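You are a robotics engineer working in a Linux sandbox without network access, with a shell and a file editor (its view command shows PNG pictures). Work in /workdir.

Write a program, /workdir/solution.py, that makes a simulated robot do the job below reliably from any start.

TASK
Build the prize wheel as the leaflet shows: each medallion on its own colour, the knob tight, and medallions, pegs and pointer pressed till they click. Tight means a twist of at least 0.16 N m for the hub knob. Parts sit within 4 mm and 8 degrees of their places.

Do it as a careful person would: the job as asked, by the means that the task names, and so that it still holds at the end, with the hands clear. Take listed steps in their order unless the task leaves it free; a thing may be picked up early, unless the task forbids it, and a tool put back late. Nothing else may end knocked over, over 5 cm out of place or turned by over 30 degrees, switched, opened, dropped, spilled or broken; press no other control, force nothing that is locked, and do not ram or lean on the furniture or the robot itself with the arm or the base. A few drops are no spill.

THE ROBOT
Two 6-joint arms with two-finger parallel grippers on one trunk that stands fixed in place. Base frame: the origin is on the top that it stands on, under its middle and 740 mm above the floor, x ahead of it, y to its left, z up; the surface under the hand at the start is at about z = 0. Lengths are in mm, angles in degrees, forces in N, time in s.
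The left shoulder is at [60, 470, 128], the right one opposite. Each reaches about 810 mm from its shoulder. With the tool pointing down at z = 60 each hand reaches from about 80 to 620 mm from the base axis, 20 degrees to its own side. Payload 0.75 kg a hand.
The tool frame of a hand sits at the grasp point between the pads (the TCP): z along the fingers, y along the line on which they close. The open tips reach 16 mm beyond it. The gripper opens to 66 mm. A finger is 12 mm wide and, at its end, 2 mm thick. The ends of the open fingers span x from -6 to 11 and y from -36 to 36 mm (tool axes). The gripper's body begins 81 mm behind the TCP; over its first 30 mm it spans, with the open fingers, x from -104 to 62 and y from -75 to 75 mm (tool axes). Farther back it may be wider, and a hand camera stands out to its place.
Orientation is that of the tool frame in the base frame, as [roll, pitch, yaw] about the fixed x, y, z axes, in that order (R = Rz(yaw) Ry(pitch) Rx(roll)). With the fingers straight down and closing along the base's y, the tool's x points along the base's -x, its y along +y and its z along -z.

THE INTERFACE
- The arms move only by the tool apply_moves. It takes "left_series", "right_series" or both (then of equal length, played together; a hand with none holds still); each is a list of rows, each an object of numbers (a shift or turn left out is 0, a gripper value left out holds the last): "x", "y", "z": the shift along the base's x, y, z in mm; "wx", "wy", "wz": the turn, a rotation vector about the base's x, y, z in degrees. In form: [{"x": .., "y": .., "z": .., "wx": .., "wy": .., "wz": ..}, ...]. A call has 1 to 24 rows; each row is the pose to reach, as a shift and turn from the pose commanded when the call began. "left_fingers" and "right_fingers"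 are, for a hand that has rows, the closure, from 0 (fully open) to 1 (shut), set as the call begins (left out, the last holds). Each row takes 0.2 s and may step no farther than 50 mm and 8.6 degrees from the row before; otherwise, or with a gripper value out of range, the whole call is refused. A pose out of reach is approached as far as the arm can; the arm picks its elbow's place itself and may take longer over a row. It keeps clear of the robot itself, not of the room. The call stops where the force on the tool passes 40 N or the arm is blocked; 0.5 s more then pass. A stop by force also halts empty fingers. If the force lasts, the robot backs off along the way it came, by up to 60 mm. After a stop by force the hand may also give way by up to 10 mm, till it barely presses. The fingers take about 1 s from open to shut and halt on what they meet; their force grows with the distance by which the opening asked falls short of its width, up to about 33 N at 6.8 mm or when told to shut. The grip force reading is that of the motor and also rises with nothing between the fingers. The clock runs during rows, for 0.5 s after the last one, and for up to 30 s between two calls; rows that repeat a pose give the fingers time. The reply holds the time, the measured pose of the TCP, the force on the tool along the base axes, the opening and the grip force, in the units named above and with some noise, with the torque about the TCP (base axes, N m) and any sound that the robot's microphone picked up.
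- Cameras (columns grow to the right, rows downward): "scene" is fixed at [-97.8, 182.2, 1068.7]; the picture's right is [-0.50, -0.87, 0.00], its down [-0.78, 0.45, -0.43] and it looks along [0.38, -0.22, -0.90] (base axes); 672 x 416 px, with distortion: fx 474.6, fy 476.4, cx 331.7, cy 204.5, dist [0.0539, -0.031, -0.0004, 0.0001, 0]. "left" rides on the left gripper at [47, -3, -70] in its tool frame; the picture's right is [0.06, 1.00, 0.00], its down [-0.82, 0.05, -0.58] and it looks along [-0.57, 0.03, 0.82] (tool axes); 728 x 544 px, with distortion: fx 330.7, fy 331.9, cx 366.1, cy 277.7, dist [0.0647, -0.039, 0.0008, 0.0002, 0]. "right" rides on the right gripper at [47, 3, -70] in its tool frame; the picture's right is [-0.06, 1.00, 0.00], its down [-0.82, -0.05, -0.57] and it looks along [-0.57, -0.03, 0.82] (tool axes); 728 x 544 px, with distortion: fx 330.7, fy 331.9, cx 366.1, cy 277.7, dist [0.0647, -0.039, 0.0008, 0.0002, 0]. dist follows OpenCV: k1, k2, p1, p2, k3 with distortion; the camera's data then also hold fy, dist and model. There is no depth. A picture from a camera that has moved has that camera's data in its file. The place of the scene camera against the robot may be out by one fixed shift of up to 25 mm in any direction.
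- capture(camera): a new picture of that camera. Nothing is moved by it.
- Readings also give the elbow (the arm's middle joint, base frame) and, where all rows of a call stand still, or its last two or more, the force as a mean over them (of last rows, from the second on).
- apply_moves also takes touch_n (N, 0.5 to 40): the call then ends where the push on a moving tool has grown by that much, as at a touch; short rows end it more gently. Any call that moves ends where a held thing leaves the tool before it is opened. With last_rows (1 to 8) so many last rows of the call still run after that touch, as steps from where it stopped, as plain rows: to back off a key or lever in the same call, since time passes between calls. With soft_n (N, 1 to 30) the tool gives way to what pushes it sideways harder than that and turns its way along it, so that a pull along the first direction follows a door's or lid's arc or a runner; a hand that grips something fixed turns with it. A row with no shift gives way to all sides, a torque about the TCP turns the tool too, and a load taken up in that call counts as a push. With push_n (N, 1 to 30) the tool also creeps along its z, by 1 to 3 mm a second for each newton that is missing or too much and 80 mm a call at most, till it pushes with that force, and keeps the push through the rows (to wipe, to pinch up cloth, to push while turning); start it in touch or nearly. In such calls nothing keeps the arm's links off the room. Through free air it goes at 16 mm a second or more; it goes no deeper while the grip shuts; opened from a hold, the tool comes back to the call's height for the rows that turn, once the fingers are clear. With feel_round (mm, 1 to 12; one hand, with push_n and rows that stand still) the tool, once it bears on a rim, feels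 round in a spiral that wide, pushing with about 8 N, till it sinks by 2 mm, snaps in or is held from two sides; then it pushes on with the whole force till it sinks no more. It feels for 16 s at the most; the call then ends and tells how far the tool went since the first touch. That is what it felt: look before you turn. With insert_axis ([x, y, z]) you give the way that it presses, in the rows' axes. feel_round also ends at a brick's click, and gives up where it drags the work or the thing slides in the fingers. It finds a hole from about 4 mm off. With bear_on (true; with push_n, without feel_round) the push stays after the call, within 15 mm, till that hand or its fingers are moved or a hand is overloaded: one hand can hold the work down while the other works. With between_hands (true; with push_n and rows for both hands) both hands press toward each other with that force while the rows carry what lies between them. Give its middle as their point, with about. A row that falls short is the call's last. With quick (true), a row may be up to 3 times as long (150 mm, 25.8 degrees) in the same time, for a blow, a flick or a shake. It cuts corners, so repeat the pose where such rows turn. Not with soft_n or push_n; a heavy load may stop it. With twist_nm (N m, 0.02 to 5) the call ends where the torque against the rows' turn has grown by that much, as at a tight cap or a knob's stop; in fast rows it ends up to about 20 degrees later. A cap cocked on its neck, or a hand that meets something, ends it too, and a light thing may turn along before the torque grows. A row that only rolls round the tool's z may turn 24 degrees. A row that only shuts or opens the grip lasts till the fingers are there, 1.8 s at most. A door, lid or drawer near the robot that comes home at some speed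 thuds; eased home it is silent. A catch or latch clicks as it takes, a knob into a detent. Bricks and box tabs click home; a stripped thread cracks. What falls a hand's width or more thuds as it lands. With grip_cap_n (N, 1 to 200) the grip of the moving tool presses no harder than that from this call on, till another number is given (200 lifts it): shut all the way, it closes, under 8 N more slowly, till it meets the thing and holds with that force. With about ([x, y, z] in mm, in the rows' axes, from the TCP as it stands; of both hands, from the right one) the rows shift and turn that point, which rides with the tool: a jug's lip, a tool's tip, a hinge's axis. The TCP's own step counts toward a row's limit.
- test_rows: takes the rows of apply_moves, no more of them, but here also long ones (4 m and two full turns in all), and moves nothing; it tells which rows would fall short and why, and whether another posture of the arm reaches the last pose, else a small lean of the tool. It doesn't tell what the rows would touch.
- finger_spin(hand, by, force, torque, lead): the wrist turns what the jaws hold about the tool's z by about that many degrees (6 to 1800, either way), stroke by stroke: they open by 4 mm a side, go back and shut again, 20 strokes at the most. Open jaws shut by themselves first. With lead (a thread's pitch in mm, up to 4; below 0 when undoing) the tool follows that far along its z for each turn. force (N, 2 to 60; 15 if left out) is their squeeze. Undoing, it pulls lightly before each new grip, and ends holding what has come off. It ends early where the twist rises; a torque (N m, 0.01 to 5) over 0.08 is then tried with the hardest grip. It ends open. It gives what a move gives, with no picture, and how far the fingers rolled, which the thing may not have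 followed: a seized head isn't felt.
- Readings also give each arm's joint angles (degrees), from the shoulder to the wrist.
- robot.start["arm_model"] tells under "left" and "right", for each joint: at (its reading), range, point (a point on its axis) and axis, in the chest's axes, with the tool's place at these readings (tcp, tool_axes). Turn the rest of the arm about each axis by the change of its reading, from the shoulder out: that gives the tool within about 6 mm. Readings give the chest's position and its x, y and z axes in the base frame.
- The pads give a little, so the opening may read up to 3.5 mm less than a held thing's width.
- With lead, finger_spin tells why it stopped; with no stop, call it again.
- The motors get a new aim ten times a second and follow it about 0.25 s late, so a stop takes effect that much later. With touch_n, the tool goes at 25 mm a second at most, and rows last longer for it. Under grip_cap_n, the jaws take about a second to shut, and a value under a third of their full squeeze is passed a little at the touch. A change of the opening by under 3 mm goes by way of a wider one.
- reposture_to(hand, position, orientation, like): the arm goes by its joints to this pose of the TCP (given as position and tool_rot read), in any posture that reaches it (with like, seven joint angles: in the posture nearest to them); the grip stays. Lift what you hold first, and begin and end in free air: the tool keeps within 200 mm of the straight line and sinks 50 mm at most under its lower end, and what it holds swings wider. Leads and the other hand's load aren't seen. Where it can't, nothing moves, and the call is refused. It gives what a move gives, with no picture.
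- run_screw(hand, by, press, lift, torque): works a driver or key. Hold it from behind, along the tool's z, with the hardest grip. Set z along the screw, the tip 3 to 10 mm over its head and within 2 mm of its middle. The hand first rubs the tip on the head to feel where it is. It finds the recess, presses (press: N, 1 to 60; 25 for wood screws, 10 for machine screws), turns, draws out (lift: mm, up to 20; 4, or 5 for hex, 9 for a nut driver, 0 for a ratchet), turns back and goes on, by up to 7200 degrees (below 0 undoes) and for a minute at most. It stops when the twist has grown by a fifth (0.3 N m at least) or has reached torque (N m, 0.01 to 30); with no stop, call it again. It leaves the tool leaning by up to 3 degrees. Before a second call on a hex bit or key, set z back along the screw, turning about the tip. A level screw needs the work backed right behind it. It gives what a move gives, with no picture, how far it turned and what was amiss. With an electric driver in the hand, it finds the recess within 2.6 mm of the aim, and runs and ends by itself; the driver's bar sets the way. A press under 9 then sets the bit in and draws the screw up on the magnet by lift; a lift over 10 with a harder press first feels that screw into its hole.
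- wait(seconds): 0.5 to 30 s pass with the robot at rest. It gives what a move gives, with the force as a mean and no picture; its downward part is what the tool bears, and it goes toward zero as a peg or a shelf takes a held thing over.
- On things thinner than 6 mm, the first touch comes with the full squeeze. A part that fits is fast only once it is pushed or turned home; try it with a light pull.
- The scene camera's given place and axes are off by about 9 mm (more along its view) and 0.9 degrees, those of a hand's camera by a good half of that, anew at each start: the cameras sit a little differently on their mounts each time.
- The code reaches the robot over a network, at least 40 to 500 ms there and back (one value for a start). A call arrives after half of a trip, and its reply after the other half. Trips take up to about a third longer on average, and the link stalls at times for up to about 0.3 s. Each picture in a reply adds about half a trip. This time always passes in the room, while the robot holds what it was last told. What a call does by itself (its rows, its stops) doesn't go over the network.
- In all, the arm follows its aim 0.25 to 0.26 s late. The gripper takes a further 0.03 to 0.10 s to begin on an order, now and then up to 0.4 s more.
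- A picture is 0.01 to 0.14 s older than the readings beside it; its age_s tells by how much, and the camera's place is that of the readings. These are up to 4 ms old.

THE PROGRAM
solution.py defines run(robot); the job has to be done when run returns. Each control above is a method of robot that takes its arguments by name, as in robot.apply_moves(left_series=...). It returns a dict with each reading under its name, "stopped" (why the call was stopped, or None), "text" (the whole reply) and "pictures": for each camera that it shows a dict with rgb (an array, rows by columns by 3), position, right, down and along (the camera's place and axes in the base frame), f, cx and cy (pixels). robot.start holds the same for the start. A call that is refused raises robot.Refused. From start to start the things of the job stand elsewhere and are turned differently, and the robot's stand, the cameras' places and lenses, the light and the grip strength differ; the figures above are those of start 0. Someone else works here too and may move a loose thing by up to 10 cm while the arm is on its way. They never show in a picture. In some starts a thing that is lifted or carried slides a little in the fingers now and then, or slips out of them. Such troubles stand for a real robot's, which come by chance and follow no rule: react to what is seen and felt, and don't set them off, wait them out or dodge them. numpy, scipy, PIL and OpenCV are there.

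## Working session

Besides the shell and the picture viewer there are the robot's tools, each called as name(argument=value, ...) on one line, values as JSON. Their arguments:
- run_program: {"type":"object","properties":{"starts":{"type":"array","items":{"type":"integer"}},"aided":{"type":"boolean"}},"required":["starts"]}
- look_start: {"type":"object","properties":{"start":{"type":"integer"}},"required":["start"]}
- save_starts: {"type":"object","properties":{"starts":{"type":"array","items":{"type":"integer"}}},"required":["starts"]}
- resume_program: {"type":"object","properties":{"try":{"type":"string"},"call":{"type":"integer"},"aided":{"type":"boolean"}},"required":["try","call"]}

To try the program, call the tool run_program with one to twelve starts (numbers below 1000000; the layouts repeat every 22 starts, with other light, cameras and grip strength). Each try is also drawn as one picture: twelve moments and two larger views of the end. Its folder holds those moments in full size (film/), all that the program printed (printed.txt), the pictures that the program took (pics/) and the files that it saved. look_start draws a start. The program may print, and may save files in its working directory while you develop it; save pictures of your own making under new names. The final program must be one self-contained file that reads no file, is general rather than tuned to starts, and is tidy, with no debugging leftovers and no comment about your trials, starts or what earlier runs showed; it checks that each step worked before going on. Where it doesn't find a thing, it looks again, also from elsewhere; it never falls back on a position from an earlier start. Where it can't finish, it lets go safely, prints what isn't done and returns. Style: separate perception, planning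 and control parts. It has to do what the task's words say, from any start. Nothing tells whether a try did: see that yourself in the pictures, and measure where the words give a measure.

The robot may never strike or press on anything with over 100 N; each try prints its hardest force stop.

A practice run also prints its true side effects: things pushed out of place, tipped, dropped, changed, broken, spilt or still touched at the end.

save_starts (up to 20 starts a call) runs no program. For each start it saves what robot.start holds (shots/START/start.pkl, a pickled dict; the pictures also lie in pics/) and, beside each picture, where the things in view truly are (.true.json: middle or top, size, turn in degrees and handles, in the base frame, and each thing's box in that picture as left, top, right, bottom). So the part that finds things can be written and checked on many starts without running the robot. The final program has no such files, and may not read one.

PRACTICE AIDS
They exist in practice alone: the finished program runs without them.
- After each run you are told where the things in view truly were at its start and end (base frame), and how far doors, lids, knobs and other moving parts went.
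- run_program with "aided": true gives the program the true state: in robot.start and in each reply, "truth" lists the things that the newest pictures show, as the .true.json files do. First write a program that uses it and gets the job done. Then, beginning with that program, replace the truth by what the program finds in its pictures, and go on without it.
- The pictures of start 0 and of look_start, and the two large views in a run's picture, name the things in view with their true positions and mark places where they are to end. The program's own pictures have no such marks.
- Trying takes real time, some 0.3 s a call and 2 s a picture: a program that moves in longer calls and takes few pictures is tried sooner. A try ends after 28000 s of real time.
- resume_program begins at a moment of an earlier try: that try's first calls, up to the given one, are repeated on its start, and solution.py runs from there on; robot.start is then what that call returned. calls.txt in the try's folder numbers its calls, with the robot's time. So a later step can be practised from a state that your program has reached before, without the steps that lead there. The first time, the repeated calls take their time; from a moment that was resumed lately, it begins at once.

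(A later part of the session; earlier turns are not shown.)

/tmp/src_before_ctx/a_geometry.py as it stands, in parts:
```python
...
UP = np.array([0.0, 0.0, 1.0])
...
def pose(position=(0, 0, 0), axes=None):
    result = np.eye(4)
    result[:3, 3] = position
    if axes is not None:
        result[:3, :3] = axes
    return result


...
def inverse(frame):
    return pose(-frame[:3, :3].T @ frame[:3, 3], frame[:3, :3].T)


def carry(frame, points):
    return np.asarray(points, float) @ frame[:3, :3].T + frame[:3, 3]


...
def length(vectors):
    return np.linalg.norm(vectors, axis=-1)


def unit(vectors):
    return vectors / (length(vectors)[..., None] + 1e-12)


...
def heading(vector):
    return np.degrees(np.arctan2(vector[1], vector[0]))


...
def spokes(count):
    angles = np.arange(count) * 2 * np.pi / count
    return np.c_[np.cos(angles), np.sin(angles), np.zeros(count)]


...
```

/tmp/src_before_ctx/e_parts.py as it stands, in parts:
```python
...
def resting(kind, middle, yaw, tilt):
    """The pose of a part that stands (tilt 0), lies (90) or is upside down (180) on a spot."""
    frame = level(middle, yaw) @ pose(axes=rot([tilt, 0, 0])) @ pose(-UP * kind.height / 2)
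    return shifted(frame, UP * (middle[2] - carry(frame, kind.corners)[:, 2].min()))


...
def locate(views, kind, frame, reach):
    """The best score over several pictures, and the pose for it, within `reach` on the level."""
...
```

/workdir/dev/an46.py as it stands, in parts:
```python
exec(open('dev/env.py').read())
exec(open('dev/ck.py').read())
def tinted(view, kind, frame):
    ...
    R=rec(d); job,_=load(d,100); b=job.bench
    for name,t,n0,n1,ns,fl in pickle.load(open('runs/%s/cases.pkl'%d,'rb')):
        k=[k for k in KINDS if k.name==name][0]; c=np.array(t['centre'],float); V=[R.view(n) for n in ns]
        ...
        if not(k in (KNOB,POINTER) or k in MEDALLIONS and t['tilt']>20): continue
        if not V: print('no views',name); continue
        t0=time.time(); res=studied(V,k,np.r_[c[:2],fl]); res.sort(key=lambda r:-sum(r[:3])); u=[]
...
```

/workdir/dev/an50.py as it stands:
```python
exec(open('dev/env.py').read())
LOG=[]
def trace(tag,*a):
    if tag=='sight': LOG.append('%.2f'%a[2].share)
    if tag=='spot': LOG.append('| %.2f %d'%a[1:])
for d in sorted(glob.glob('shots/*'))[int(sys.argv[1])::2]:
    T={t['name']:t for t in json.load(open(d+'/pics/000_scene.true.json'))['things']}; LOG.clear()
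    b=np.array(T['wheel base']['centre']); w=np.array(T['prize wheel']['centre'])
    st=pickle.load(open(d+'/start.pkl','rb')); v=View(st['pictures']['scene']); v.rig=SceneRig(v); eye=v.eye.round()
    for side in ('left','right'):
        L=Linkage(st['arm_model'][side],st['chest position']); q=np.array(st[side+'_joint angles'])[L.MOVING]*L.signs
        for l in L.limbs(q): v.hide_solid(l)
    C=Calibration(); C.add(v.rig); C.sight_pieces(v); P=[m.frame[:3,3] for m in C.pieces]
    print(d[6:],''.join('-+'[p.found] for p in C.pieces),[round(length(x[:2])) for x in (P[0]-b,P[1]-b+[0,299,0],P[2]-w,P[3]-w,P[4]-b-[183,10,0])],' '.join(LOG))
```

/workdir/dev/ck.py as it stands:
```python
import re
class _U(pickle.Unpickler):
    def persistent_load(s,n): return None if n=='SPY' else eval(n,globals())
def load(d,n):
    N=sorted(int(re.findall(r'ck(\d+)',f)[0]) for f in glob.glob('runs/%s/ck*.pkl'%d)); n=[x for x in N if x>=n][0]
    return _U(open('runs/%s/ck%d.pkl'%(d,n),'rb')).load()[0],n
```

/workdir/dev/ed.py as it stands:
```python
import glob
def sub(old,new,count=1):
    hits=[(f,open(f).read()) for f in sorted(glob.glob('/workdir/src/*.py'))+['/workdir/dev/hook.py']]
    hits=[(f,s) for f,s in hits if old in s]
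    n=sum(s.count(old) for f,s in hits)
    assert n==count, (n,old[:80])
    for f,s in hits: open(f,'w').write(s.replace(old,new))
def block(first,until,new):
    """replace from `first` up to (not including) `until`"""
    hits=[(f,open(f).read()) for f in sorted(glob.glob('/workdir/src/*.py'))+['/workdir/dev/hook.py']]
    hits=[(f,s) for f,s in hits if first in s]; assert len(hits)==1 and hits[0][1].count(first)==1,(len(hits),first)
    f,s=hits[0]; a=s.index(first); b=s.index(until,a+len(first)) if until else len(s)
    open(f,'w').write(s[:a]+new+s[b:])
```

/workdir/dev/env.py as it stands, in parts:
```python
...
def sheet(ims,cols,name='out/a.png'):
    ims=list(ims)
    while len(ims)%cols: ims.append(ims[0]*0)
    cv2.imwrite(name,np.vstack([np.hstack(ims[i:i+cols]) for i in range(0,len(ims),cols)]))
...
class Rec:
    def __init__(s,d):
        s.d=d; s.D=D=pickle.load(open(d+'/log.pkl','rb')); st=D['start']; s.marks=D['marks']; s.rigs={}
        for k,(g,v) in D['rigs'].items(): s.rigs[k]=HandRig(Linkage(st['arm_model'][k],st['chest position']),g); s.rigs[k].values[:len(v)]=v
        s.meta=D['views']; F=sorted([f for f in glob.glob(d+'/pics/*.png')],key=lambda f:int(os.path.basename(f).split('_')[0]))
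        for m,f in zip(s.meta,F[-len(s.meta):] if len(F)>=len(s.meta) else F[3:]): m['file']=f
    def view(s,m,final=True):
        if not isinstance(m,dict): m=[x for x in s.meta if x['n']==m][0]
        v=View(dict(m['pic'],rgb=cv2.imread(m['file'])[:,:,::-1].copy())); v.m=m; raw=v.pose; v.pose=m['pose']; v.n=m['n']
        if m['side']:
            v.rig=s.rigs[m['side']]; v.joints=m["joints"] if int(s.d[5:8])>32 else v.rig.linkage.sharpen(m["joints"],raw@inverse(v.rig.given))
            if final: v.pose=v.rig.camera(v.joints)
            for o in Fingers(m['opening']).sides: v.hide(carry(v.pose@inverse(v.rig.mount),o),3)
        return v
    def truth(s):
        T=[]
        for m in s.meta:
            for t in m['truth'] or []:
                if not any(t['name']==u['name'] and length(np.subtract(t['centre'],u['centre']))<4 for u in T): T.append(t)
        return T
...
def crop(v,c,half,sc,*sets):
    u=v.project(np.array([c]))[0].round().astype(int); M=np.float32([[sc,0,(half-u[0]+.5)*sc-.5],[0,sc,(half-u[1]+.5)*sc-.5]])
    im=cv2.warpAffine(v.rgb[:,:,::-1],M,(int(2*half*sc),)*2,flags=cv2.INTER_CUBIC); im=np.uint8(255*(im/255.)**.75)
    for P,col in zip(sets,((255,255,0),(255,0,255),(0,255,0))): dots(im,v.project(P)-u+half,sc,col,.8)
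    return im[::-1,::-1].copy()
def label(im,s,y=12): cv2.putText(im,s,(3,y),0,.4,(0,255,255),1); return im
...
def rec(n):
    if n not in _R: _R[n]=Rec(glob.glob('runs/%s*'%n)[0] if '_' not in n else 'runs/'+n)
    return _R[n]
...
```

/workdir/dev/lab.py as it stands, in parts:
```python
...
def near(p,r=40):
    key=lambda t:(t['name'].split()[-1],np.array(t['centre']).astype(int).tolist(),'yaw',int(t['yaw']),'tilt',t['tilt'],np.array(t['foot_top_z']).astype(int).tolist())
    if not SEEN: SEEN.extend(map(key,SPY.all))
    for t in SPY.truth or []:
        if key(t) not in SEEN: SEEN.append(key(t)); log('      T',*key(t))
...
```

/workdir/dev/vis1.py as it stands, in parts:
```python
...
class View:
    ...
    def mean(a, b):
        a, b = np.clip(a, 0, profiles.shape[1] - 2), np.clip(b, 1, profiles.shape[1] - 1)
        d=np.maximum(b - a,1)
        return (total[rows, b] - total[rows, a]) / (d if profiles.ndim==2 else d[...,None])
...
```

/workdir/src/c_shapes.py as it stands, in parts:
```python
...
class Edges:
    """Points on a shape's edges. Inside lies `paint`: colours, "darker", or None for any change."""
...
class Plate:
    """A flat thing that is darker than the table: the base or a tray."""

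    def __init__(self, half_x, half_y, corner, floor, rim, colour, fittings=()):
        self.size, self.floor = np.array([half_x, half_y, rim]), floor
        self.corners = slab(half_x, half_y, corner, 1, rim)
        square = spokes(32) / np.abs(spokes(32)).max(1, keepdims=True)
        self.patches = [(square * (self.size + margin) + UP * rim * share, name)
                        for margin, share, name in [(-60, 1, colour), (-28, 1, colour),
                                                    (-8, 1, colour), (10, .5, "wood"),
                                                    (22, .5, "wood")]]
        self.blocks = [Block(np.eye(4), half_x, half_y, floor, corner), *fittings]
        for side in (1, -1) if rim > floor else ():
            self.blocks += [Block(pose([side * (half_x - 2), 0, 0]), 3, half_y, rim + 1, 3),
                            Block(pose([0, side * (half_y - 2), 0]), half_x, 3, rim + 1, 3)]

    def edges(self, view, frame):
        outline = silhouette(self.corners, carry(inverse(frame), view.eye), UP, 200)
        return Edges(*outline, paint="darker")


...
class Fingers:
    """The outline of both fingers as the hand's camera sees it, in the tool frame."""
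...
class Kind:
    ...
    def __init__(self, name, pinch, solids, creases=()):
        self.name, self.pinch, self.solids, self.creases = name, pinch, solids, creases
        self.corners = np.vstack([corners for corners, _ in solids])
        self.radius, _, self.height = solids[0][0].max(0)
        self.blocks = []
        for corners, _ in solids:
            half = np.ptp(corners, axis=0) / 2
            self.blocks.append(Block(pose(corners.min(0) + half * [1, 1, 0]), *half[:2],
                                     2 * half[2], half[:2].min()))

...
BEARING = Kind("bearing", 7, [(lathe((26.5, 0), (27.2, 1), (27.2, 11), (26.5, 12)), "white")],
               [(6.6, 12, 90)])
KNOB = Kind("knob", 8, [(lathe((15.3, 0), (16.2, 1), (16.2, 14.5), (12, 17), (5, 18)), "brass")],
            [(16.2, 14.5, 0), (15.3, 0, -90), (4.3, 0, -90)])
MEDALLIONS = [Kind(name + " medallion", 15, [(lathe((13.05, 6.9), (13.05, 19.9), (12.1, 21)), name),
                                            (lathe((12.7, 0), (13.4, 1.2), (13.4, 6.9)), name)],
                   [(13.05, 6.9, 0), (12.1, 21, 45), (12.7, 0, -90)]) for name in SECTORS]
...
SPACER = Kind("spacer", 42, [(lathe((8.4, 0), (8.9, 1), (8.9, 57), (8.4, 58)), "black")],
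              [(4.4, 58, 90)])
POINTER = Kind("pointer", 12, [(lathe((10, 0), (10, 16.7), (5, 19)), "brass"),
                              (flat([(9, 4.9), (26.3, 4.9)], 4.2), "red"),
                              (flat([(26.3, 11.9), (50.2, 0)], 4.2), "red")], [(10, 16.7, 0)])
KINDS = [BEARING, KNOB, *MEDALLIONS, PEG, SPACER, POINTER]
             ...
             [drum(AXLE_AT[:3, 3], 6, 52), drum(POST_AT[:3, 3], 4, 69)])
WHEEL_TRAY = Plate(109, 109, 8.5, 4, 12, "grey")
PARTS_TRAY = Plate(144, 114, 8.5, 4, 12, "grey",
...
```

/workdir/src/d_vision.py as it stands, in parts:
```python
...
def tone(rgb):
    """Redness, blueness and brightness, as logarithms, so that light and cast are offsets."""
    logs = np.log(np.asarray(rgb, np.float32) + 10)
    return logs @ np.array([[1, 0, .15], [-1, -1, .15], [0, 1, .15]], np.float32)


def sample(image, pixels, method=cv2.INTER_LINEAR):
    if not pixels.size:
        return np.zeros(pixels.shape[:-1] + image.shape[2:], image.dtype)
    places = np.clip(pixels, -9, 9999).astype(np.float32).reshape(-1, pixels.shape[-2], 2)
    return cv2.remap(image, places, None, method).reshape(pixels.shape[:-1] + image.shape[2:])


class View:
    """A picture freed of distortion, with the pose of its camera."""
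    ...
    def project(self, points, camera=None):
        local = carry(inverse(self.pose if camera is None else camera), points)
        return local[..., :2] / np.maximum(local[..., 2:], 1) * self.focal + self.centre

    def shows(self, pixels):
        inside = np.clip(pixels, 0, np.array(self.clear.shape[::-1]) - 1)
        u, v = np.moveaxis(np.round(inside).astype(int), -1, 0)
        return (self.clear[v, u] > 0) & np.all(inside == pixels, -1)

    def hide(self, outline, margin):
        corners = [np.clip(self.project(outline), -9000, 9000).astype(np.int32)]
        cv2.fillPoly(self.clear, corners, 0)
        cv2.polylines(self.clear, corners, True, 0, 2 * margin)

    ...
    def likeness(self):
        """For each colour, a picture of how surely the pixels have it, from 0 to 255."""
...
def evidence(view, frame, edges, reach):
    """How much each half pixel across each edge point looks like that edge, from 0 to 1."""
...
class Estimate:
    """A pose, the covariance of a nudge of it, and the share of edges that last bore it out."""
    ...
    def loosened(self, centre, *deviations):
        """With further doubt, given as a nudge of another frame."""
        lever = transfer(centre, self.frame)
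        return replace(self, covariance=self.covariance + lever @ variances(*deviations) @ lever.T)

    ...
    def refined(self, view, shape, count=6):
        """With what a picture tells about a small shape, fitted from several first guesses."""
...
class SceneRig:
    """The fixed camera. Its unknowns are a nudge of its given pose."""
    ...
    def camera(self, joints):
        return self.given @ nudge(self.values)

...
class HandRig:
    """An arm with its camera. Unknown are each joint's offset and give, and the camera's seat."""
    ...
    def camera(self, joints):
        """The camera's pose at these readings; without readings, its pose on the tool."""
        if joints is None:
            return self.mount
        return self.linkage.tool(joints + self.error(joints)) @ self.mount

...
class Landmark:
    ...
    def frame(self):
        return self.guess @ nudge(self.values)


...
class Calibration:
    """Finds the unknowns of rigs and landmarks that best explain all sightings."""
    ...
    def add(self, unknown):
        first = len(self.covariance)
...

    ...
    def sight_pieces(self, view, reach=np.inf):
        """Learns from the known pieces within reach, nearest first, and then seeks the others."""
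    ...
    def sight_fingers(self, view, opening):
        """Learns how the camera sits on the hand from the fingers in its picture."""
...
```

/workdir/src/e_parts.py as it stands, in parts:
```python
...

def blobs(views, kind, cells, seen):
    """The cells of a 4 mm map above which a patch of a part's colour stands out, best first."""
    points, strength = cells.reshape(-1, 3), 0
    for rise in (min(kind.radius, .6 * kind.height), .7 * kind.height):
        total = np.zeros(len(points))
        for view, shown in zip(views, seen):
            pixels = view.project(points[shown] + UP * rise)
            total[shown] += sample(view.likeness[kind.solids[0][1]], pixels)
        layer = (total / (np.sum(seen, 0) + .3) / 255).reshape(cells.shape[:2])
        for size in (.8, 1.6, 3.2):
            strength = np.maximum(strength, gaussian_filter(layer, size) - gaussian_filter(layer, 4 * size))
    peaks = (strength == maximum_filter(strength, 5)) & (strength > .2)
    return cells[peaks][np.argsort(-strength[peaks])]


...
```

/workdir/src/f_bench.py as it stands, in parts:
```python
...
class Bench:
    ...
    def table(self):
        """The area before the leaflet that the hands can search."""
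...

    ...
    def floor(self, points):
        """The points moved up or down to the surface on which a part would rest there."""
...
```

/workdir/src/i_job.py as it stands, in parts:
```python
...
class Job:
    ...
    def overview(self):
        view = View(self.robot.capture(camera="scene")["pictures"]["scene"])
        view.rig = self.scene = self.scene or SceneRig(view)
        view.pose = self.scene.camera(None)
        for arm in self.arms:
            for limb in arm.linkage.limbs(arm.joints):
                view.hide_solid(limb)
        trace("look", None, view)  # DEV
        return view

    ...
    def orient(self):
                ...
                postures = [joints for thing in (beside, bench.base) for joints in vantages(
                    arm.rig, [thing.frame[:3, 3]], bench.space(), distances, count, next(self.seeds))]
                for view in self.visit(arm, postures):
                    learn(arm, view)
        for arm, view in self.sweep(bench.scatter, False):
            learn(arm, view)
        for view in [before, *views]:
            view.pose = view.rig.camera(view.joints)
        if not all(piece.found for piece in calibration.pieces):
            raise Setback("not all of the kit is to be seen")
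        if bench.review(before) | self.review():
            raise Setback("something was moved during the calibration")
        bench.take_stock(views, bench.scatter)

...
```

View /workdir/out/a.png

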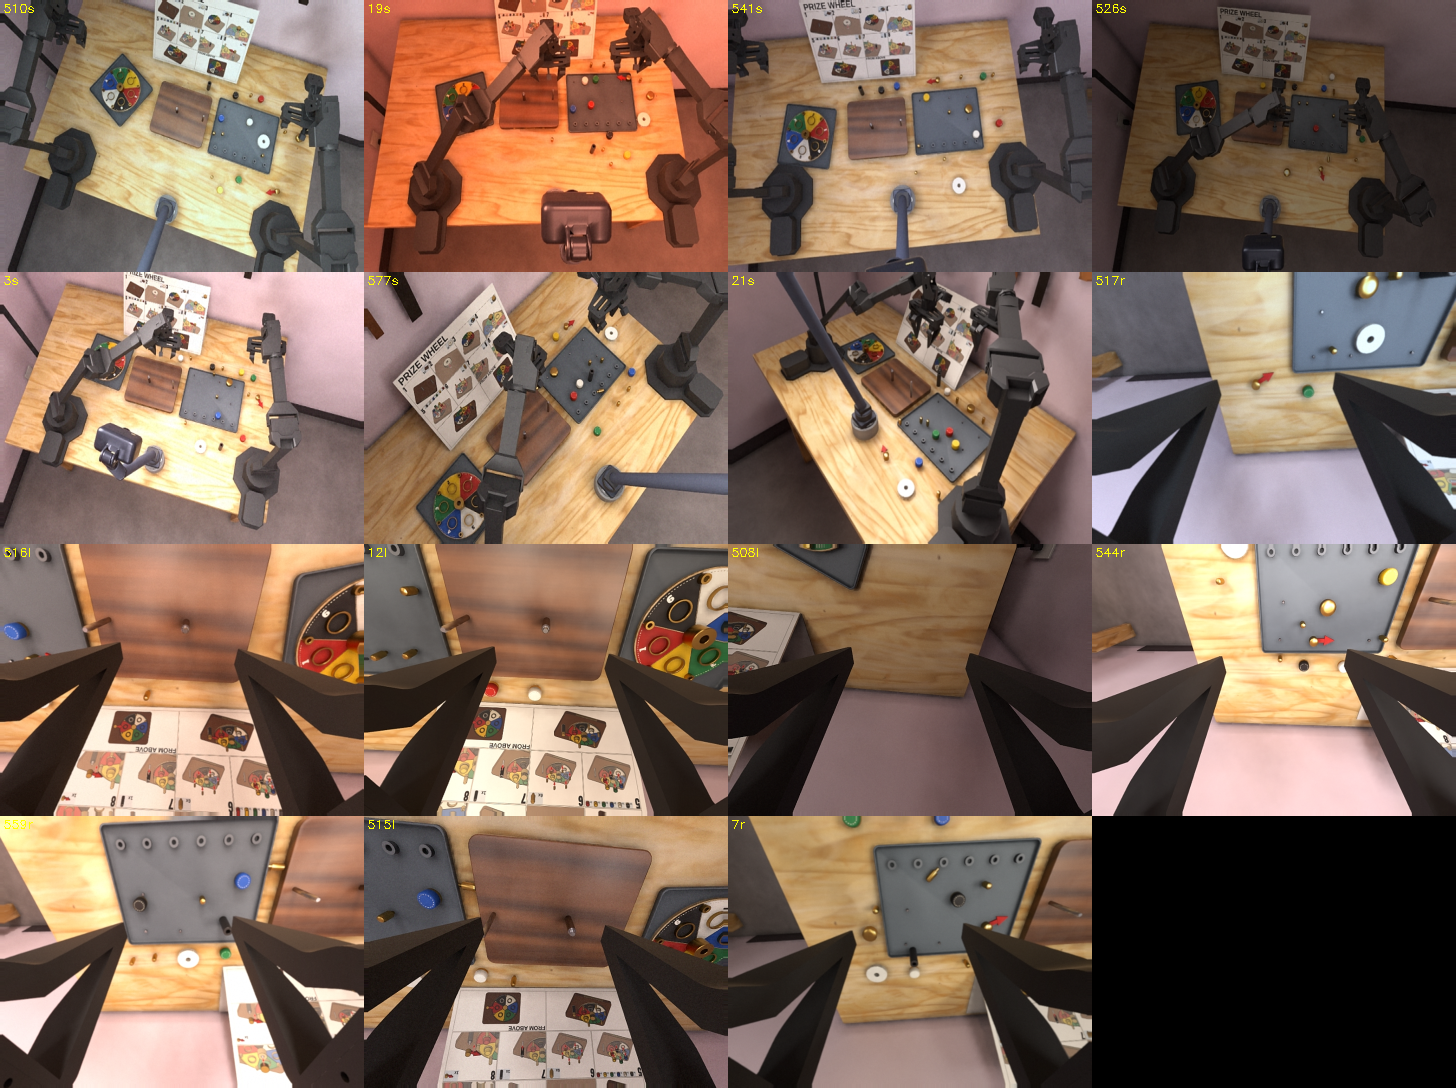

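```bash
cd /workdir; cat > /tmp/e.py <<'EOF'
exec(open('dev/ed.py').read())
sub('''def sample(image, pixels''','''def balanced(picture):
    """A picture of the room, well exposed and with its dark parts (robot, floor) a warm grey."""
    dark, bright = np.percentile(picture["rgb"], (20, 85), (0, 1)) + 1
    gains = np.array([1.12, 1, .95]) * dark[1] / dark * 190 / bright[1]
    return {**picture, "rgb": np.uint8(np.minimum(picture["rgb"] * gains, 255))}


def sample(image, pixels''')
sub('View(self.robot.capture(camera="scene")["pictures"]["scene"])','View(balanced(self.robot.capture(camera="scene")["pictures"]["scene"]))')
sub('''    def __init__(self, half_x, half_y, corner, floor, rim, colour, fittings=()):''','''    def __init__(self, half_x, half_y, corner, floor, rim, colour, fittings=(), bare=60):''')
sub('''[(-60, 1, colour), (-28, 1, colour),''','''[(-bare, 1, colour), (-bare / 2, 1, colour),''')
sub('''"""A flat thing that is darker than the table: the base or a tray."""''','''"""The base or a tray: darker than the table, and uncovered within `bare` of its edge."""''')
sub('Plate(109, 109, 8.5, 4, 12, "grey")','Plate(109, 109, 8.5, 4, 12, "grey", bare=12)')
EOF
python3 /tmp/e.py; sed -i "s/v=View(st\['pictures'\]\['scene'\])/v=View(balanced(st['pictures']['scene']))/" dev/an50.py
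sed -i "s/v=View(dict(m\['pic'\],rgb=cv2.imread(m\['file'\])\[:,:,::-1\].copy())); v.m=m/pic=dict(m['pic'],rgb=cv2.imread(m['file'])[:,:,::-1].copy()); v=View(pic if m['side'] else balanced(pic)); v.m=m/" dev/env.py
sed -i "s/^    b=np.array(T\['wheel base'\]/    if 'wheel base' not in T or 'prize wheel' not in T: print(d,'no truth'); continue\n&/" dev/an50.py
python3 dev/an50.py 0 > /tmp/a0 & python3 dev/an50.py 1 > /tmp/a1; wait; cat /tmp/a0 /tmp/a1 | cut -d' ' -f2 | sort | uniq -c; cat /tmp/a0 /tmp/a1 | python3 -c "
import sys,re
for l in sys.stdin:
    w=l.split()
    if 'truth' in l: print(l.strip()); continue
    e=eval(re.findall(r'\[.*\]',l)[0])
    if w[1] not in('+++++','++--+') or w[0] in('19','526') or any(f=='+' and x>(50 if i<4 else 100) for i,(f,x) in enumerate(zip(w[1],e))): print(l.strip())"
```

```text
     64 +++++
      2 ++++-
      2 +++-+
     34 ++--+
21 +++-+ [36, 34, 36, 38, 46] | 0.83 200 0.78 | 0.83 165 0.83 | 0.68 436 0.36 | 0.33 200 | 0.81 118 0.62
500 ++++- [17, 19, 19, 19, 10] | 0.93 119 0.62 | 0.92 200 0.84 | 0.77 227 0.35 | 0.90 107 0.83 | 0.77 59
524 ++++- [28, 29, 25, 28, 35] | 0.94 181 0.74 | 0.85 200 0.84 | 0.69 86 0.46 | 0.86 78 0.79 | 0.67 23
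526 +++++ [21, 20, 20, 21, 31] | 0.85 94 0.75 | 0.93 137 0.79 | 0.89 434 0.31 | 0.90 146 0.84 | 0.85 185 0.68
19 ++--+ [21, 21, 25, 25, 102] | 0.83 96 0.71 | 0.83 172 0.81 | 0.57 238 0.18 | 0.79 75 0.68
547 ++--+ [20, 33, 21, 21, 113] | 0.92 110 0.75 | 0.90 174 0.77 | 0.75 141 0.25 | 0.78 82 0.69
563 +++-+ [24, 32, 17, 16, 38] | 0.90 154 0.71 | 0.87 200 0.84 | 0.77 188 0.34 | 0.81 51 | 0.79 125 0.51
```

```bash
cd /workdir; python3 - <<'EOF'
exec(open('dev/ed.py').read())
sub('if not all(piece.found for piece in calibration.pieces):','if not all(piece.found for piece in calibration.pieces[:3]):')
EOF
cat > dev/an53.py <<'EOF'
exec(open('dev/env.py').read())
LOG=[]
def trace(tag,*a):
    if tag=='spot': LOG.append('| %s %.2f %d'%a)
for d in sys.argv[2:]:
    R=rec(d); C=Calibration(); rigs={k:C.add(HandRig(r.linkage,r.given)) for k,r in R.rigs.items()}; seated=[]; LOG.clear()
    T={t['name']:t for t in R.truth()[::-1]}; b=np.array(T['wheel base']['centre']); w=np.array(T['prize wheel']['centre'])
    for m in R.meta[:17]:
        pic=dict(m['pic'],rgb=cv2.imread(m['file'])[:,:,::-1].copy())
        if not m['side']:
            v=View(balanced(pic)); v.rig=C.add(SceneRig(v))
            if sys.argv[1]=='all': v.clear[:]=0
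            else: v.hide(w+spokes(16)*150,2)
            C.sight_pieces(v); continue
        v=View(pic); v.rig=rigs[m['side']]; v.joints=m['joints']; v.pose=v.rig.camera(v.joints)
        if m['side'] not in seated and C.sight_fingers(v,m['opening']): seated.append(m['side'])
        for o in Fingers(m['opening']).sides: v.hide(carry(v.pose@inverse(v.rig.mount),o),3)
        C.sight_pieces(v,520); LOG.append(''.join('-+'[p.found] for p in C.pieces).replace('+++++','.'))
    P=[m.frame[:3,3] for m in C.pieces]
    print(d,[round(length(x[:2])) for x in (P[0]-b,P[1]-b+[0,299,0],P[2]-w,P[3]-w,P[4]-b-[183,10,0])],' '.join(LOG)[:700],flush=True)
EOF
python3 dev/an53.py wheel 047_start6 047_start2 047_start37 047_start51 047_start52 047_start57 > /tmp/a0 & python3 dev/an53.py all 047_start2 047_start37 047_start51 > /tmp/a1; wait; cat /tmp/a0 /tmp/a1
```

```text
047_start6 [4, 6, 8, 5, 18] | Plate 0.94 200 | Plate 0.81 200 | Wheel 0.39 146 | Leaflet 0.87 200 | Wheel 0.19 16 ++--+ | Wheel 0.42 113 ++--+ | Wheel 0.80 161 | Plate 0.87 82 . . . . . . . . . . . . . .
047_start2 [8, 4, 11, 11, 29] | Plate 0.92 200 | Plate 0.90 200 | Wheel 0.22 259 | Leaflet 0.88 127 | Wheel 0.89 450 | Plate 0.95 188 . . . . . . . . . . . . . . . .
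047_start37 [5, 2, 4, 6, 9] | Plate 0.95 200 | Plate 0.93 200 | Wheel 0.26 244 | Leaflet 0.88 123 | Wheel 0.86 456 | Plate 0.94 165 . . . . . . . . . . . . . . . .
047_start51 [4, 3, 6, 7, 8] | Plate 0.95 200 | Plate 0.92 200 | Wheel 0.20 262 | Leaflet 0.88 190 | Wheel 0.84 454 | Plate 0.94 160 . . . . . . . . . . . . . . . .
047_start52 [3, 7, 2, 3, 25] | Plate 0.95 200 | Plate 0.93 200 | Wheel 0.26 29 | Leaflet 0.86 145 | Wheel 0.85 456 | Plate 0.94 163 . . . . . . . . . . . . . . . .
047_start57 [2, 6, 2, 3, 20] | Plate 0.95 200 | Plate 0.93 200 | Wheel 0.38 36 | Leaflet 0.86 126 | Wheel 0.40 38 ++--+ | Wheel 0.80 448 | Plate 0.94 148 . . . . . . . . . . . . . . .
047_start2 [8, 4, 9, 10, 31] | Plate 0.00 0 | Plate 0.00 0 | Wheel 0.00 0 | Leaflet 0.00 0 | Plate 0.84 65 | Wheel 0.89 451 | Plate 0.95 188 +-++- | Leaflet 0.80 33 +-++- | Plate 0.76 200 | Leaflet 0.70 13 ++++- | Leaflet 0.76 31 ++++- | Leaflet 0.74 25 ++++- | Leaflet 0.85 64 . . . . . . . . . . .
047_start37 [5, 2, 4, 6, 9] | Plate 0.00 0 | Plate 0.00 0 | Wheel 0.00 0 | Leaflet 0.00 0 | Plate 0.86 88 | Wheel 0.86 458 | Plate 0.94 165 +-++- | Leaflet 0.87 105 +-+++ | Plate 0.86 145 . . . . . . . . . . . . . .
047_start51 [3, 3, 5, 6, 9] | Plate 0.00 0 | Plate 0.00 0 | Wheel 0.00 0 | Leaflet 0.00 0 | Plate 0.88 110 | Wheel 0.85 454 | Plate 0.94 157 | Leaflet 0.89 131 +-+++ +-+++ | Plate 0.76 187 . . . . . . . . . . . . . .
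```

```bash
cd /workdir; cat > /tmp/e.py <<'EOF'
exec(open('dev/ed.py').read())
sub('''def blobs(views, kind, cells, seen):''','''def peaks(cells, strength, least, apart):
    chosen = (strength == maximum_filter(strength, apart)) & (strength > least)
    return cells[chosen][np.argsort(-strength[chosen])]


def blobs(views, kind, cells, seen):''')
sub('''    peaks = (strength == maximum_filter(strength, 5)) & (strength > .2)
    return cells[peaks][np.argsort(-strength[peaks])]
''','''    return peaks(cells, strength, .2, 5)


def changes(before, after, cells):
    """The cells of a 4 mm map at which two pictures of the scene camera differ, best first."""
    old, new = (tone(cv2.GaussianBlur(view.rgb, (0, 0), .8)) for view in (before, after))
    change = (new - old) * (before.clear & after.clear)[..., None]
    layer = sample(length(change - cv2.GaussianBlur(change, (0, 0), 12)), after.project(cells + 8 * UP))
    return peaks(cells, gaussian_filter(layer, 1.8) - gaussian_filter(layer, 6), .06, 11)


def right_way_up(view, kind, frame):
    """Tells the ends of a stubby part apart: a medallion is painted on top only, and the knob
    is bored from below. Positive if a picture agrees with the pose, negative if it is reversed."""
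    eye, out, total = carry(inverse(frame), view.eye), spokes(24), 0
    for z, side in ((0, -1), (kind.height, 1)):
        facing = unit(eye - UP * z)[2] * side > .25
        if kind is KNOB and facing:
            bore = Edges(out * 4.3 + UP * z, np.cross(UP, out), out)
            total -= side * evidence(view, frame, bore, 2)[2].max(1).mean()
        if kind in MEDALLIONS:
            flank = out[out @ unit(eye) > .3] * kind.radius + UP * (z - 3.5 * side)
            points = np.vstack([flank] + [out * 8 + UP * z] * int(facing))
            total += side * sample(view.likeness[kind.colour], view.project(carry(frame, points))).mean() / 255
    return total


def scrutinise(views, kind, spots):
    """Ways in which a part may rest, however tilted, about spots that several pictures show from
    near. For each, its merit, the share of its edges that the pictures bear out, and its pose."""
    tilts = range(-135 if kind is POINTER else 0, 91 if kind in (BEARING, SPACER) else 181, 45)
    guesses = [locate(views, kind, resting(kind, spot, yaw, tilt), 17.5) for spot in spots for tilt in tilts
               for yaw in range(0, 360, 30 if tilt % 180 or kind is POINTER else 360)]
    for _, frame in sorted(guesses, key=lambda guess: -guess[0])[:38 * len(spots)]:
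        middle = pose(carry(frame, UP * kind.height / 2))
        for doubt in np.outer([1, .5], [2.5, 2.5, 3, 15, 15, 15]):
            estimate, shares = Estimate(frame, np.eye(6) / 100).loosened(middle, doubt), []
            for view in views:
                estimate = estimate.loosened(frame, 1, 1, 1, .3, .3, .3).refined(view, kind, 1)
                frame = estimate.frame
                shares.append((estimate.share, right_way_up(view, kind, frame)))
        share, upright = np.mean(shares, 0)
        yield share + .3 * upright, share, frame
''')
sub('view.likeness[kind.solids[0][1]]','view.likeness[kind.colour]')
sub('''        self.radius, _, self.height = solids[0][0].max(0)
''','''        (self.radius, _, self.height), self.colour = solids[0][0].max(0), solids[0][1]
''')
EOF
python3 /tmp/e.py
cat > dev/an54.py <<'EOF'
exec(open('dev/env.py').read())
exec(open('dev/ck.py').read())
for d in sys.argv[1:]:
    d='047_start'+d
    R=rec(d); job,_=load(d,100); b=job.bench
    cells=b.table.cells(4); cells=b.floor(cells.reshape(-1,3)).reshape(cells.shape)
    for name,t,n0,n1,ns,fl in pickle.load(open('runs/%s/cases.pkl'%d,'rb')):
        k=[k for k in KINDS if k.name==name][0]; c=np.array(t['centre'],float); V=[R.view(n) for n in ns]
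        if k is POINTER:
            c={'37':(165,92,12),'52':(231,-189,12),'57':(368,-305,14)}.get(d[-2:]); 
            if not c: continue
            c=np.array(c,float); V=[R.view(m) for m in sorted([m for m in R.meta if m['side'] and m['n']>n1],key=lambda m:length(m['pose'][:3,3]-c))[:14]]; V=[v for v in V if v.shows(v.project(c+spokes(8)*20)).all()][:4]
        if not V: print('no views',name); continue
        P=changes(R.view(n0),R.view(n1),cells); e=length((P-c)[:,:2]); i=np.argmin(e)
        t0=time.time(); res=sorted(scrutinise(V,k,[P[i]]),key=lambda r:-r[0]); u=[]
        for r in res:
            if all(r[2][:3,2]@q[2][:3,2]<.9 for q in u): u.append(r)
        print(d[9:],name[:6],t['tilt'],'rank %d/%d'%(i,len(P)),'%.0fs'%(time.time()-t0),(carry(u[0][2],UP*k.height/2)-c).round(),' | '.join('%.2f %.2f L%.2f t%.0f h%.0f'%(*r[:2],locate(V,k,r[2],1.25)[0],np.degrees(np.arccos(r[2][2,2])),heading(r[2][:,2])) for r in u[:2]),flush=True)
EOF
timeout 560 python3 dev/an54.py 2 37 57 > /tmp/a0 2>&1 & timeout 560 python3 dev/an54.py 51 52 > /tmp/a1 2>&1; wait; cat /tmp/a0 /tmp/a1
```

```text
2 knob 90 rank 0/3 9s [ 8. -3. -3.] 0.85 0.73 L0.83 t93 h-108 | 0.69 0.72 L0.81 t92 h72
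/workdir/src/e_parts.py:106: RuntimeWarning: Mean of empty slice.
  total += side * sample(view.likeness[kind.colour], view.project(carry(frame, points))).mean() / 255
numpy/_core/_methods.py:144: RuntimeWarning: invalid value encountered in scalar divide
  ret = ret.dtype.type(ret / rcount)
2 red me 90 rank 1/2 10s [ 3. -6. -1.] 1.09 0.79 L0.74 t91 h118 | 0.60 0.42 L0.61 t45 h65
2 yellow 0 rank 0/3 8s [ 2. -5. -2.] 0.61 0.56 L0.83 t89 h-141 | nan 0.79 L0.95 t178 h-144
2 green  90 rank 1/5 10s [ 2. -7.  0.] 0.50 0.53 L0.79 t105 h-78 | 1.08 0.79 L0.82 t90 h-170
2 blue m 0 rank 0/2 8s [ 0. -7. -1.] 0.54 0.57 L0.86 t82 h122 | nan 0.73 L0.94 t173 h-144
2 white  90 rank 0/5 7s [ 1. -8. -3.] 0.34 0.33 L0.58 t101 h-20 | nan 0.42 L0.65 t158 h70
2 black  180 rank 2/5 8s [ 1. -5.  2.] 0.39 0.43 L0.32 t92 h97 | nan 0.60 L0.33 t17 h158
2 spacer 90 rank 0/2 5s [ 6. -6. -4.] 0.77 0.77 L0.66 t90 h54 | 0.77 0.77 L0.66 t90 h-126
2 peg 90 rank 0/3 6s [ 3. -3. -2.] 0.75 0.75 L0.87 t90 h172 | 0.54 0.54 L0.68 t78 h-18
2 peg 90 rank 0/2 6s [ 5. -6. -1.] 0.75 0.75 L0.81 t94 h70 | 0.67 0.67 L0.66 t122 h68
37 knob 0 rank 0/2 9s [-3.  0. -1.] 0.80 0.80 L0.85 t1 h-22 | 0.71 0.70 L0.85 t174 h103
37 pointe -1 rank 1/2 12s [-4.  1. -2.] 0.36 0.36 L0.40 t111 h-141 | 0.34 0.34 L0.18 t90 h-66
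37 red me 0 rank 0/2 10s [-2.  2. -1.] 0.64 0.58 L0.85 t89 h-95 | nan 0.75 L0.95 t179 h-143
37 yellow 90 rank 0/5 10s [-3.  1. -2.] 0.97 0.78 L0.75 t88 h87 | nan 0.58 L0.75 t148 h-18
37 green  80 rank 0/2 10s [-3. -1. -3.] 0.50 0.49 L0.75 t74 h-110 | nan 0.51 L0.63 t139 h-105
37 white  90 rank 0/2 9s [-5.  1. -2.] 0.99 0.73 L0.63 t89 h2 | 0.57 0.38 L0.49 t37 h33
37 black  0 rank 1/2 8s [-3.  2. -0.] 0.48 0.42 L0.61 t79 h-160 | nan 0.65 L0.77 t178 h-81
37 peg 90 rank 0/2 5s [-5.  0.  0.] 0.74 0.74 L0.68 t88 h37 | 0.62 0.62 L0.60 t141 h-86
37 peg 90 rank 0/2 7s [-3.  1. -0.] 0.76 0.76 L0.88 t92 h-4 | 0.57 0.57 L0.62 t121 h17
57 knob 0 rank 1/2 10s [ 4.  2. -0.] 0.80 0.80 L0.78 t0 h75 | 0.72 0.71 L0.77 t175 h98
57 pointe -1 rank 1/2 12s [-7.  7.  0.] 0.80 0.80 L0.82 t92 h-127 | 0.55 0.55 L0.60 t160 h-66
57 red me 23 rank 1/2 10s [ 4.  1. -0.] 0.67 0.62 L0.86 t64 h-89 | nan 0.59 L0.81 t36 h-88
57 yellow 90 rank 1/2 10s [ 4.  2. -0.] 0.51 0.69 L0.78 t91 h17 | nan 0.60 L0.77 t157 h86
no views green medallion
57 blue m 0 rank 1/2 9s [ 4.  2. -1.] 0.63 0.58 L0.81 t89 h-120 | 0.50 0.55 L0.82 t86 h107
57 white  90 rank 0/2 10s [4. 2. 3.] 0.41 0.38 L0.63 t95 h-142 | nan 0.46 L0.63 t156 h92
57 black  88 rank 0/2 10s [ 2. -0. -1.] 0.92 0.76 L0.60 t88 h31 | 0.60 0.56 L0.56 t22 h96
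57 spacer 90 rank 2/3 4s [ 4.  3. -0.] 0.66 0.66 L0.55 t91 h-15 | 0.64 0.64 L0.54 t89 h165
57 peg 90 rank 0/2 5s [5. 1. 1.] 0.70 0.70 L0.83 t96 h-154 | 0.61 0.61 L0.72 t100 h34
57 peg 0 rank 1/2 6s [ 4.  2. -0.] 0.74 0.74 L0.79 t2 h-103 | 0.69 0.69 L0.73 t177 h101
51 knob 8 rank 0/10 10s [ 2.  2. -3.] 0.74 0.75 L0.72 t7 h-14 | 0.70 0.69 L0.72 t174 h-160
/workdir/src/e_parts.py:106: RuntimeWarning: Mean of empty slice.
  total += side * sample(view.likeness[kind.colour], view.project(carry(frame, points))).mean() / 255
numpy/_core/_methods.py:144: RuntimeWarning: invalid value encountered in scalar divide
  ret = ret.dtype.type(ret / rcount)
51 red me 0 rank 0/5 8s [ 1.  3. -2.] 0.61 0.58 L0.87 t85 h-152 | nan 0.77 L0.95 t177 h-86
51 yellow 90 rank 0/5 9s [ 5.  3. -7.] 0.39 0.52 L0.71 t136 h28 | nan 0.56 L0.66 t166 h-132
51 green  90 rank 1/4 7s [ 2.  0. -7.] 1.05 0.77 L0.68 t91 h-154 | nan 0.53 L0.66 t168 h-153
51 blue m 0 rank 1/7 10s [ 3.  4. -3.] 0.54 0.53 L0.83 t85 h-73 | nan 0.75 L0.95 t177 h-74
51 white  90 rank 0/6 8s [ 2.  5. -3.] 0.27 0.44 L0.67 t159 h28 | 0.89 0.74 L0.60 t89 h-58
51 black  0 rank 0/2 9s [ 2.  5. -2.] 0.58 0.51 L0.67 t84 h-175 | 0.54 0.50 L0.66 t91 h-58
51 spacer 0 rank 1/2 5s [ 2.  2. -2.] 0.75 0.75 L0.75 t0 h128 | 0.42 0.42 L0.39 t28 h68
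51 peg 90 rank 1/2 6s [ 3.  4. -2.] 0.72 0.72 L0.66 t88 h179 | 0.54 0.54 L0.55 t132 h159
51 peg 90 rank 0/9 6s [ 3.  4. -1.] 0.77 0.77 L0.90 t89 h-127 | 0.62 0.62 L0.75 t109 h56
52 knob 180 rank 1/4 9s [ 1.  0. -1.] 0.98 0.74 L0.84 t179 h-165 | 0.55 0.72 L0.83 t5 h82
52 pointe -1 rank 1/2 13s [ 7.  3. -6.] 0.53 0.53 L0.61 t101 h-23 | 0.52 0.52 L0.64 t179 h155
52 red me 90 rank 1/2 10s [ 1.  1. -1.] 1.01 0.78 L0.74 t91 h178 | 0.67 0.58 L0.83 t38 h93
52 yellow 90 rank 1/2 9s [ 2.  2. -2.] 0.44 0.65 L0.78 t87 h55 | nan 0.54 L0.70 t156 h103
52 green  90 rank 1/2 8s [ 3.  1. -1.] 1.04 0.78 L0.78 t91 h-158 | 0.69 0.45 L0.65 t45 h161
52 blue m 0 rank 1/5 8s [2. 1. 0.] 0.53 0.51 L0.76 t79 h144 | nan 0.72 L0.94 t176 h-113
52 white  0 rank 0/2 9s [1. 2. 0.] 0.37 0.64 L0.87 t178 h97 | nan 0.66 L0.85 t1 h89
52 black  90 rank 1/4 9s [ 3.  1. -2.] 0.86 0.74 L0.69 t91 h122 | nan 0.48 L0.63 t153 h1
52 spacer 0 rank 0/2 5s [1. 2. 0.] 0.73 0.73 L0.77 t0 h42 | 0.29 0.29 L0.28 t32 h-30
52 peg 90 rank 1/3 6s [ 2.  1. -2.] 0.66 0.66 L0.81 t100 h-124 | 0.53 0.53 L0.70 t71 h-112
52 peg 90 rank 0/2 6s [ 2.  0. -2.] 0.76 0.76 L0.87 t90 h14 | 0.52 0.52 L0.62 t88 h-159
```

```bash
cd /workdir; python3 - <<'EOF'
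exec(open('dev/ed.py').read())
sub('out[out @ unit(eye) > .3]','out[out[:, :2] @ unit(eye[:2]) > .6]')
EOF
timeout 560 python3 dev/an54.py 2 37 57 > /tmp/a0 2>&1 & timeout 560 python3 dev/an54.py 51 52 > /tmp/a1 2>&1; wait; cat /tmp/a0 /tmp/a1 | grep -v 'peg\|spacer\|knob\|pointe' | sed 's/rank.*\]//'
```

```text
2 red me 90  1.09 0.79 L0.74 t91 h118 | 0.77 0.50 L0.62 t50 h129
2 yellow 0  1.05 0.79 L0.95 t2 h-127 | 0.84 0.62 L0.80 t38 h-135
2 green  90  1.08 0.79 L0.82 t90 h-170 | 0.77 0.54 L0.73 t30 h-176
2 blue m 0  1.03 0.74 L0.94 t6 h55 | 0.86 0.64 L0.87 t27 h141
2 white  90  1.03 0.76 L0.63 t89 h-86 | 0.60 0.45 L0.63 t12 h-124
2 black  180  0.86 0.68 L0.32 t166 h-25 | 0.78 0.62 L0.32 t157 h-171
37 red me 0  1.03 0.77 L0.95 t2 h-67 | 0.85 0.62 L0.82 t31 h-104
37 yellow 90  0.98 0.78 L0.75 t88 h87 | 0.79 0.53 L0.63 t50 h97
37 green  80  1.02 0.75 L0.78 t82 h146 | 0.78 0.55 L0.68 t39 h164
37 white  90  1.00 0.73 L0.63 t89 h2 | 0.58 0.34 L0.48 t52 h19
37 black  0  0.69 0.65 L0.77 t178 h-81 | 0.64 0.68 L0.76 t1 h-69
57 red me 23  1.02 0.79 L0.95 t24 h80 | 0.89 0.67 L0.87 t13 h-32
57 yellow 90  0.98 0.78 L0.76 t90 h-161 | 0.80 0.58 L0.71 t34 h174
no views green medallion
57 blue m 0  1.01 0.78 L0.95 t2 h-102 | 0.89 0.67 L0.90 t30 h-122
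57 white  90  0.92 0.72 L0.63 t90 h-58 | 0.66 0.49 L0.63 t15 h-111
57 black  88  0.95 0.76 L0.60 t88 h31 | 0.66 0.57 L0.58 t33 h108
51 red me 0  1.05 0.79 L0.95 t1 h-78 | 0.84 0.61 L0.84 t44 h-84
51 yellow 90  0.85 0.73 L0.69 t86 h122 | 0.73 0.54 L0.66 t18 h49
51 green  90  1.07 0.77 L0.68 t91 h-154 | 0.72 0.46 L0.48 t61 h-151
51 blue m 0  1.06 0.76 L0.95 t0 h20 | 0.83 0.56 L0.82 t39 h-149
51 white  90  0.90 0.74 L0.60 t89 h-58 | 0.65 0.46 L0.64 t35 h-56
51 black  0  0.69 0.65 L0.79 t169 h-48 | 0.67 0.70 L0.80 t5 h-0
52 red me 90  1.01 0.71 L0.70 t99 h180 | 0.81 0.57 L0.69 t50 h-151
52 yellow 90  0.97 0.76 L0.74 t92 h-123 | 0.72 0.56 L0.64 t66 h59
52 green  90  1.04 0.78 L0.78 t91 h-158 | 0.74 0.49 L0.69 t39 h173
52 blue m 0  1.00 0.73 L0.94 t2 h89 | 0.83 0.58 L0.78 t30 h-129
52 white  0  0.92 0.66 L0.85 t1 h53 | 0.70 0.44 L0.68 t31 h106
52 black  90  0.89 0.74 L0.69 t91 h122 | 0.61 0.44 L0.38 t71 h-67
```

```bash
cd /workdir; cat > dev/an55.py <<'EOF'
exec(open('dev/env.py').read())
ims=[]
for d,nm in (('2','black'),('37','black'),('51','black'),('52','black')):
    d='047_start'+d; R=rec(d)
    for name,t,n0,n1,ns,fl in pickle.load(open('runs/%s/cases.pkl'%d,'rb')):
        if name.startswith(nm): ims+=[label(crop(R.view(n),t['centre'],50,2),'%s %d'%(d[9:],t['tilt'])) for n in ns]
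sheet(ims,4)
EOF
python3 dev/an55.py
```

```text
(no output)
```

View /workdir/out/a.png

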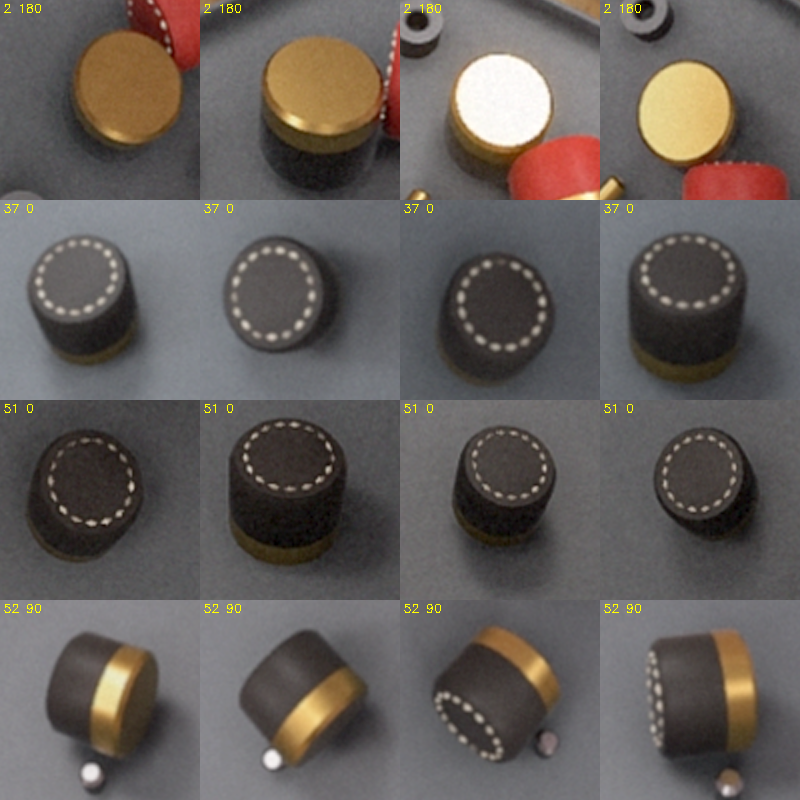

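```bash
cd /workdir; python3 - <<'EOF'
exec(open('dev/ed.py').read())
block('def right_way_up(view','def scrutinise','''def right_way_up(view, kind, frame):
    """Tells the ends of a stubby part apart: a medallion has a painted cap on a brass foot, and
    the knob is bored from below. Positive if a picture agrees with the pose, negative if not."""
    def painted(points):
        pixels = view.project(carry(frame, points))
        paint, brass = (sample(view.likeness[colour], pixels).mean() for colour in (kind.colour, "brass"))
        return (paint - brass) / 255

    eye, out, total = carry(inverse(frame), view.eye), spokes(24), 0
    for z, side in ((0, -1), (kind.height, 1)):
        facing = unit(eye - UP * z)[2] * side > .25
        if kind is KNOB and facing:
            bore = Edges(out * 4.3 + UP * z, np.cross(UP, out), out)
            total -= side * evidence(view, frame, bore, 2)[2].max(1).mean()
        if kind in MEDALLIONS:
            flank = out[out[:, :2] @ unit(eye[:2]) > .6] * kind.radius + UP * (z - 3.5 * side)
            total += side * (painted(flank) + 2 * facing * painted(out * 7 + UP * z)) / 3
    return total


''')
EOF
sed -i 's/^        if not V: print/        if k not in MEDALLIONS: continue\n&/' dev/an54.py
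timeout 560 python3 dev/an54.py 2 37 57 > /tmp/a0 2>&1 & timeout 560 python3 dev/an54.py 51 52 > /tmp/a1 2>&1; wait; cat /tmp/a0 /tmp/a1 | grep 'black\|yellow\|white' | sed 's/rank.*\]//'
```

```text
2 yellow 0  0.99 0.79 L0.95 t4 h-97 | 0.74 0.62 L0.80 t38 h-135
2 white  90  0.93 0.76 L0.63 t89 h-86 | 0.56 0.45 L0.63 t12 h-124
2 black  180  0.85 0.68 L0.32 t166 h-25 | 0.82 0.62 L0.32 t157 h-171
37 yellow 90  0.90 0.78 L0.75 t88 h87 | 0.69 0.55 L0.67 t43 h129
37 white  90  1.01 0.73 L0.63 t89 h2 | 0.59 0.34 L0.48 t52 h19
37 black  0  0.85 0.68 L0.76 t1 h-69 | 0.65 0.45 L0.53 t42 h-74
57 yellow 90  0.85 0.78 L0.76 t90 h-161 | 0.65 0.63 L0.74 t22 h-80
57 white  90  0.88 0.72 L0.64 t90 h-58 | 0.63 0.49 L0.63 t15 h-111
57 black  88  0.92 0.76 L0.60 t88 h31 | 0.67 0.57 L0.58 t33 h108
51 yellow 90  0.77 0.73 L0.69 t86 h122 | 0.67 0.57 L0.60 t27 h-140
51 white  90  0.90 0.75 L0.59 t89 h-58 | 0.63 0.46 L0.64 t35 h-56
51 black  0  0.87 0.70 L0.80 t5 h-0 | 0.69 0.51 L0.57 t36 h-120
52 yellow 90  0.86 0.76 L0.74 t92 h-123 | 0.63 0.53 L0.73 t28 h166
52 white  0  0.95 0.66 L0.85 t1 h53 | 0.71 0.44 L0.68 t31 h106
52 black  90  0.88 0.74 L0.69 t91 h122 | 0.56 0.46 L0.62 t26 h-169
```

```bash
cd /workdir; grep -rhoi "stopped[^']*'" runs/04*/log.txt | sed 's/[0-9.-]\+/N/g' | sort | uniq -c | sort -rn | head; grep -rh "^SETBACK" runs/04[3-7]*/log.txt | sed 's/#[0-9]*//; s/[0-9.-]\+/N/g' | cut -c1-110 | sort | uniq -c | sort -rn | head -30
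```

```text
     20 stopped in row N (left hand): the force on the tool passed its limit at N N (the readings are from after the stop); the commanded pose is now the measured one'
     12 stopped in row N (left hand): the torque grew by the amount asked; the commanded pose is now the measured one'
      4 stopped in row N (right hand): the force on the tool passed its limit at N N (the readings are from after the stop); the commanded pose is now the measured one'
      2 stopped in row N (left hand): the held thing left the tool; the commanded pose is now the measured one'
      1 stopped in row N (right hand): the held thing left the tool; the commanded pose is now the measured one'
      1 stopped in row N (left hand): the arm was blocked; the commanded pose is now the measured one'
     12 SETBACK  the wheel is not where it was seen
```

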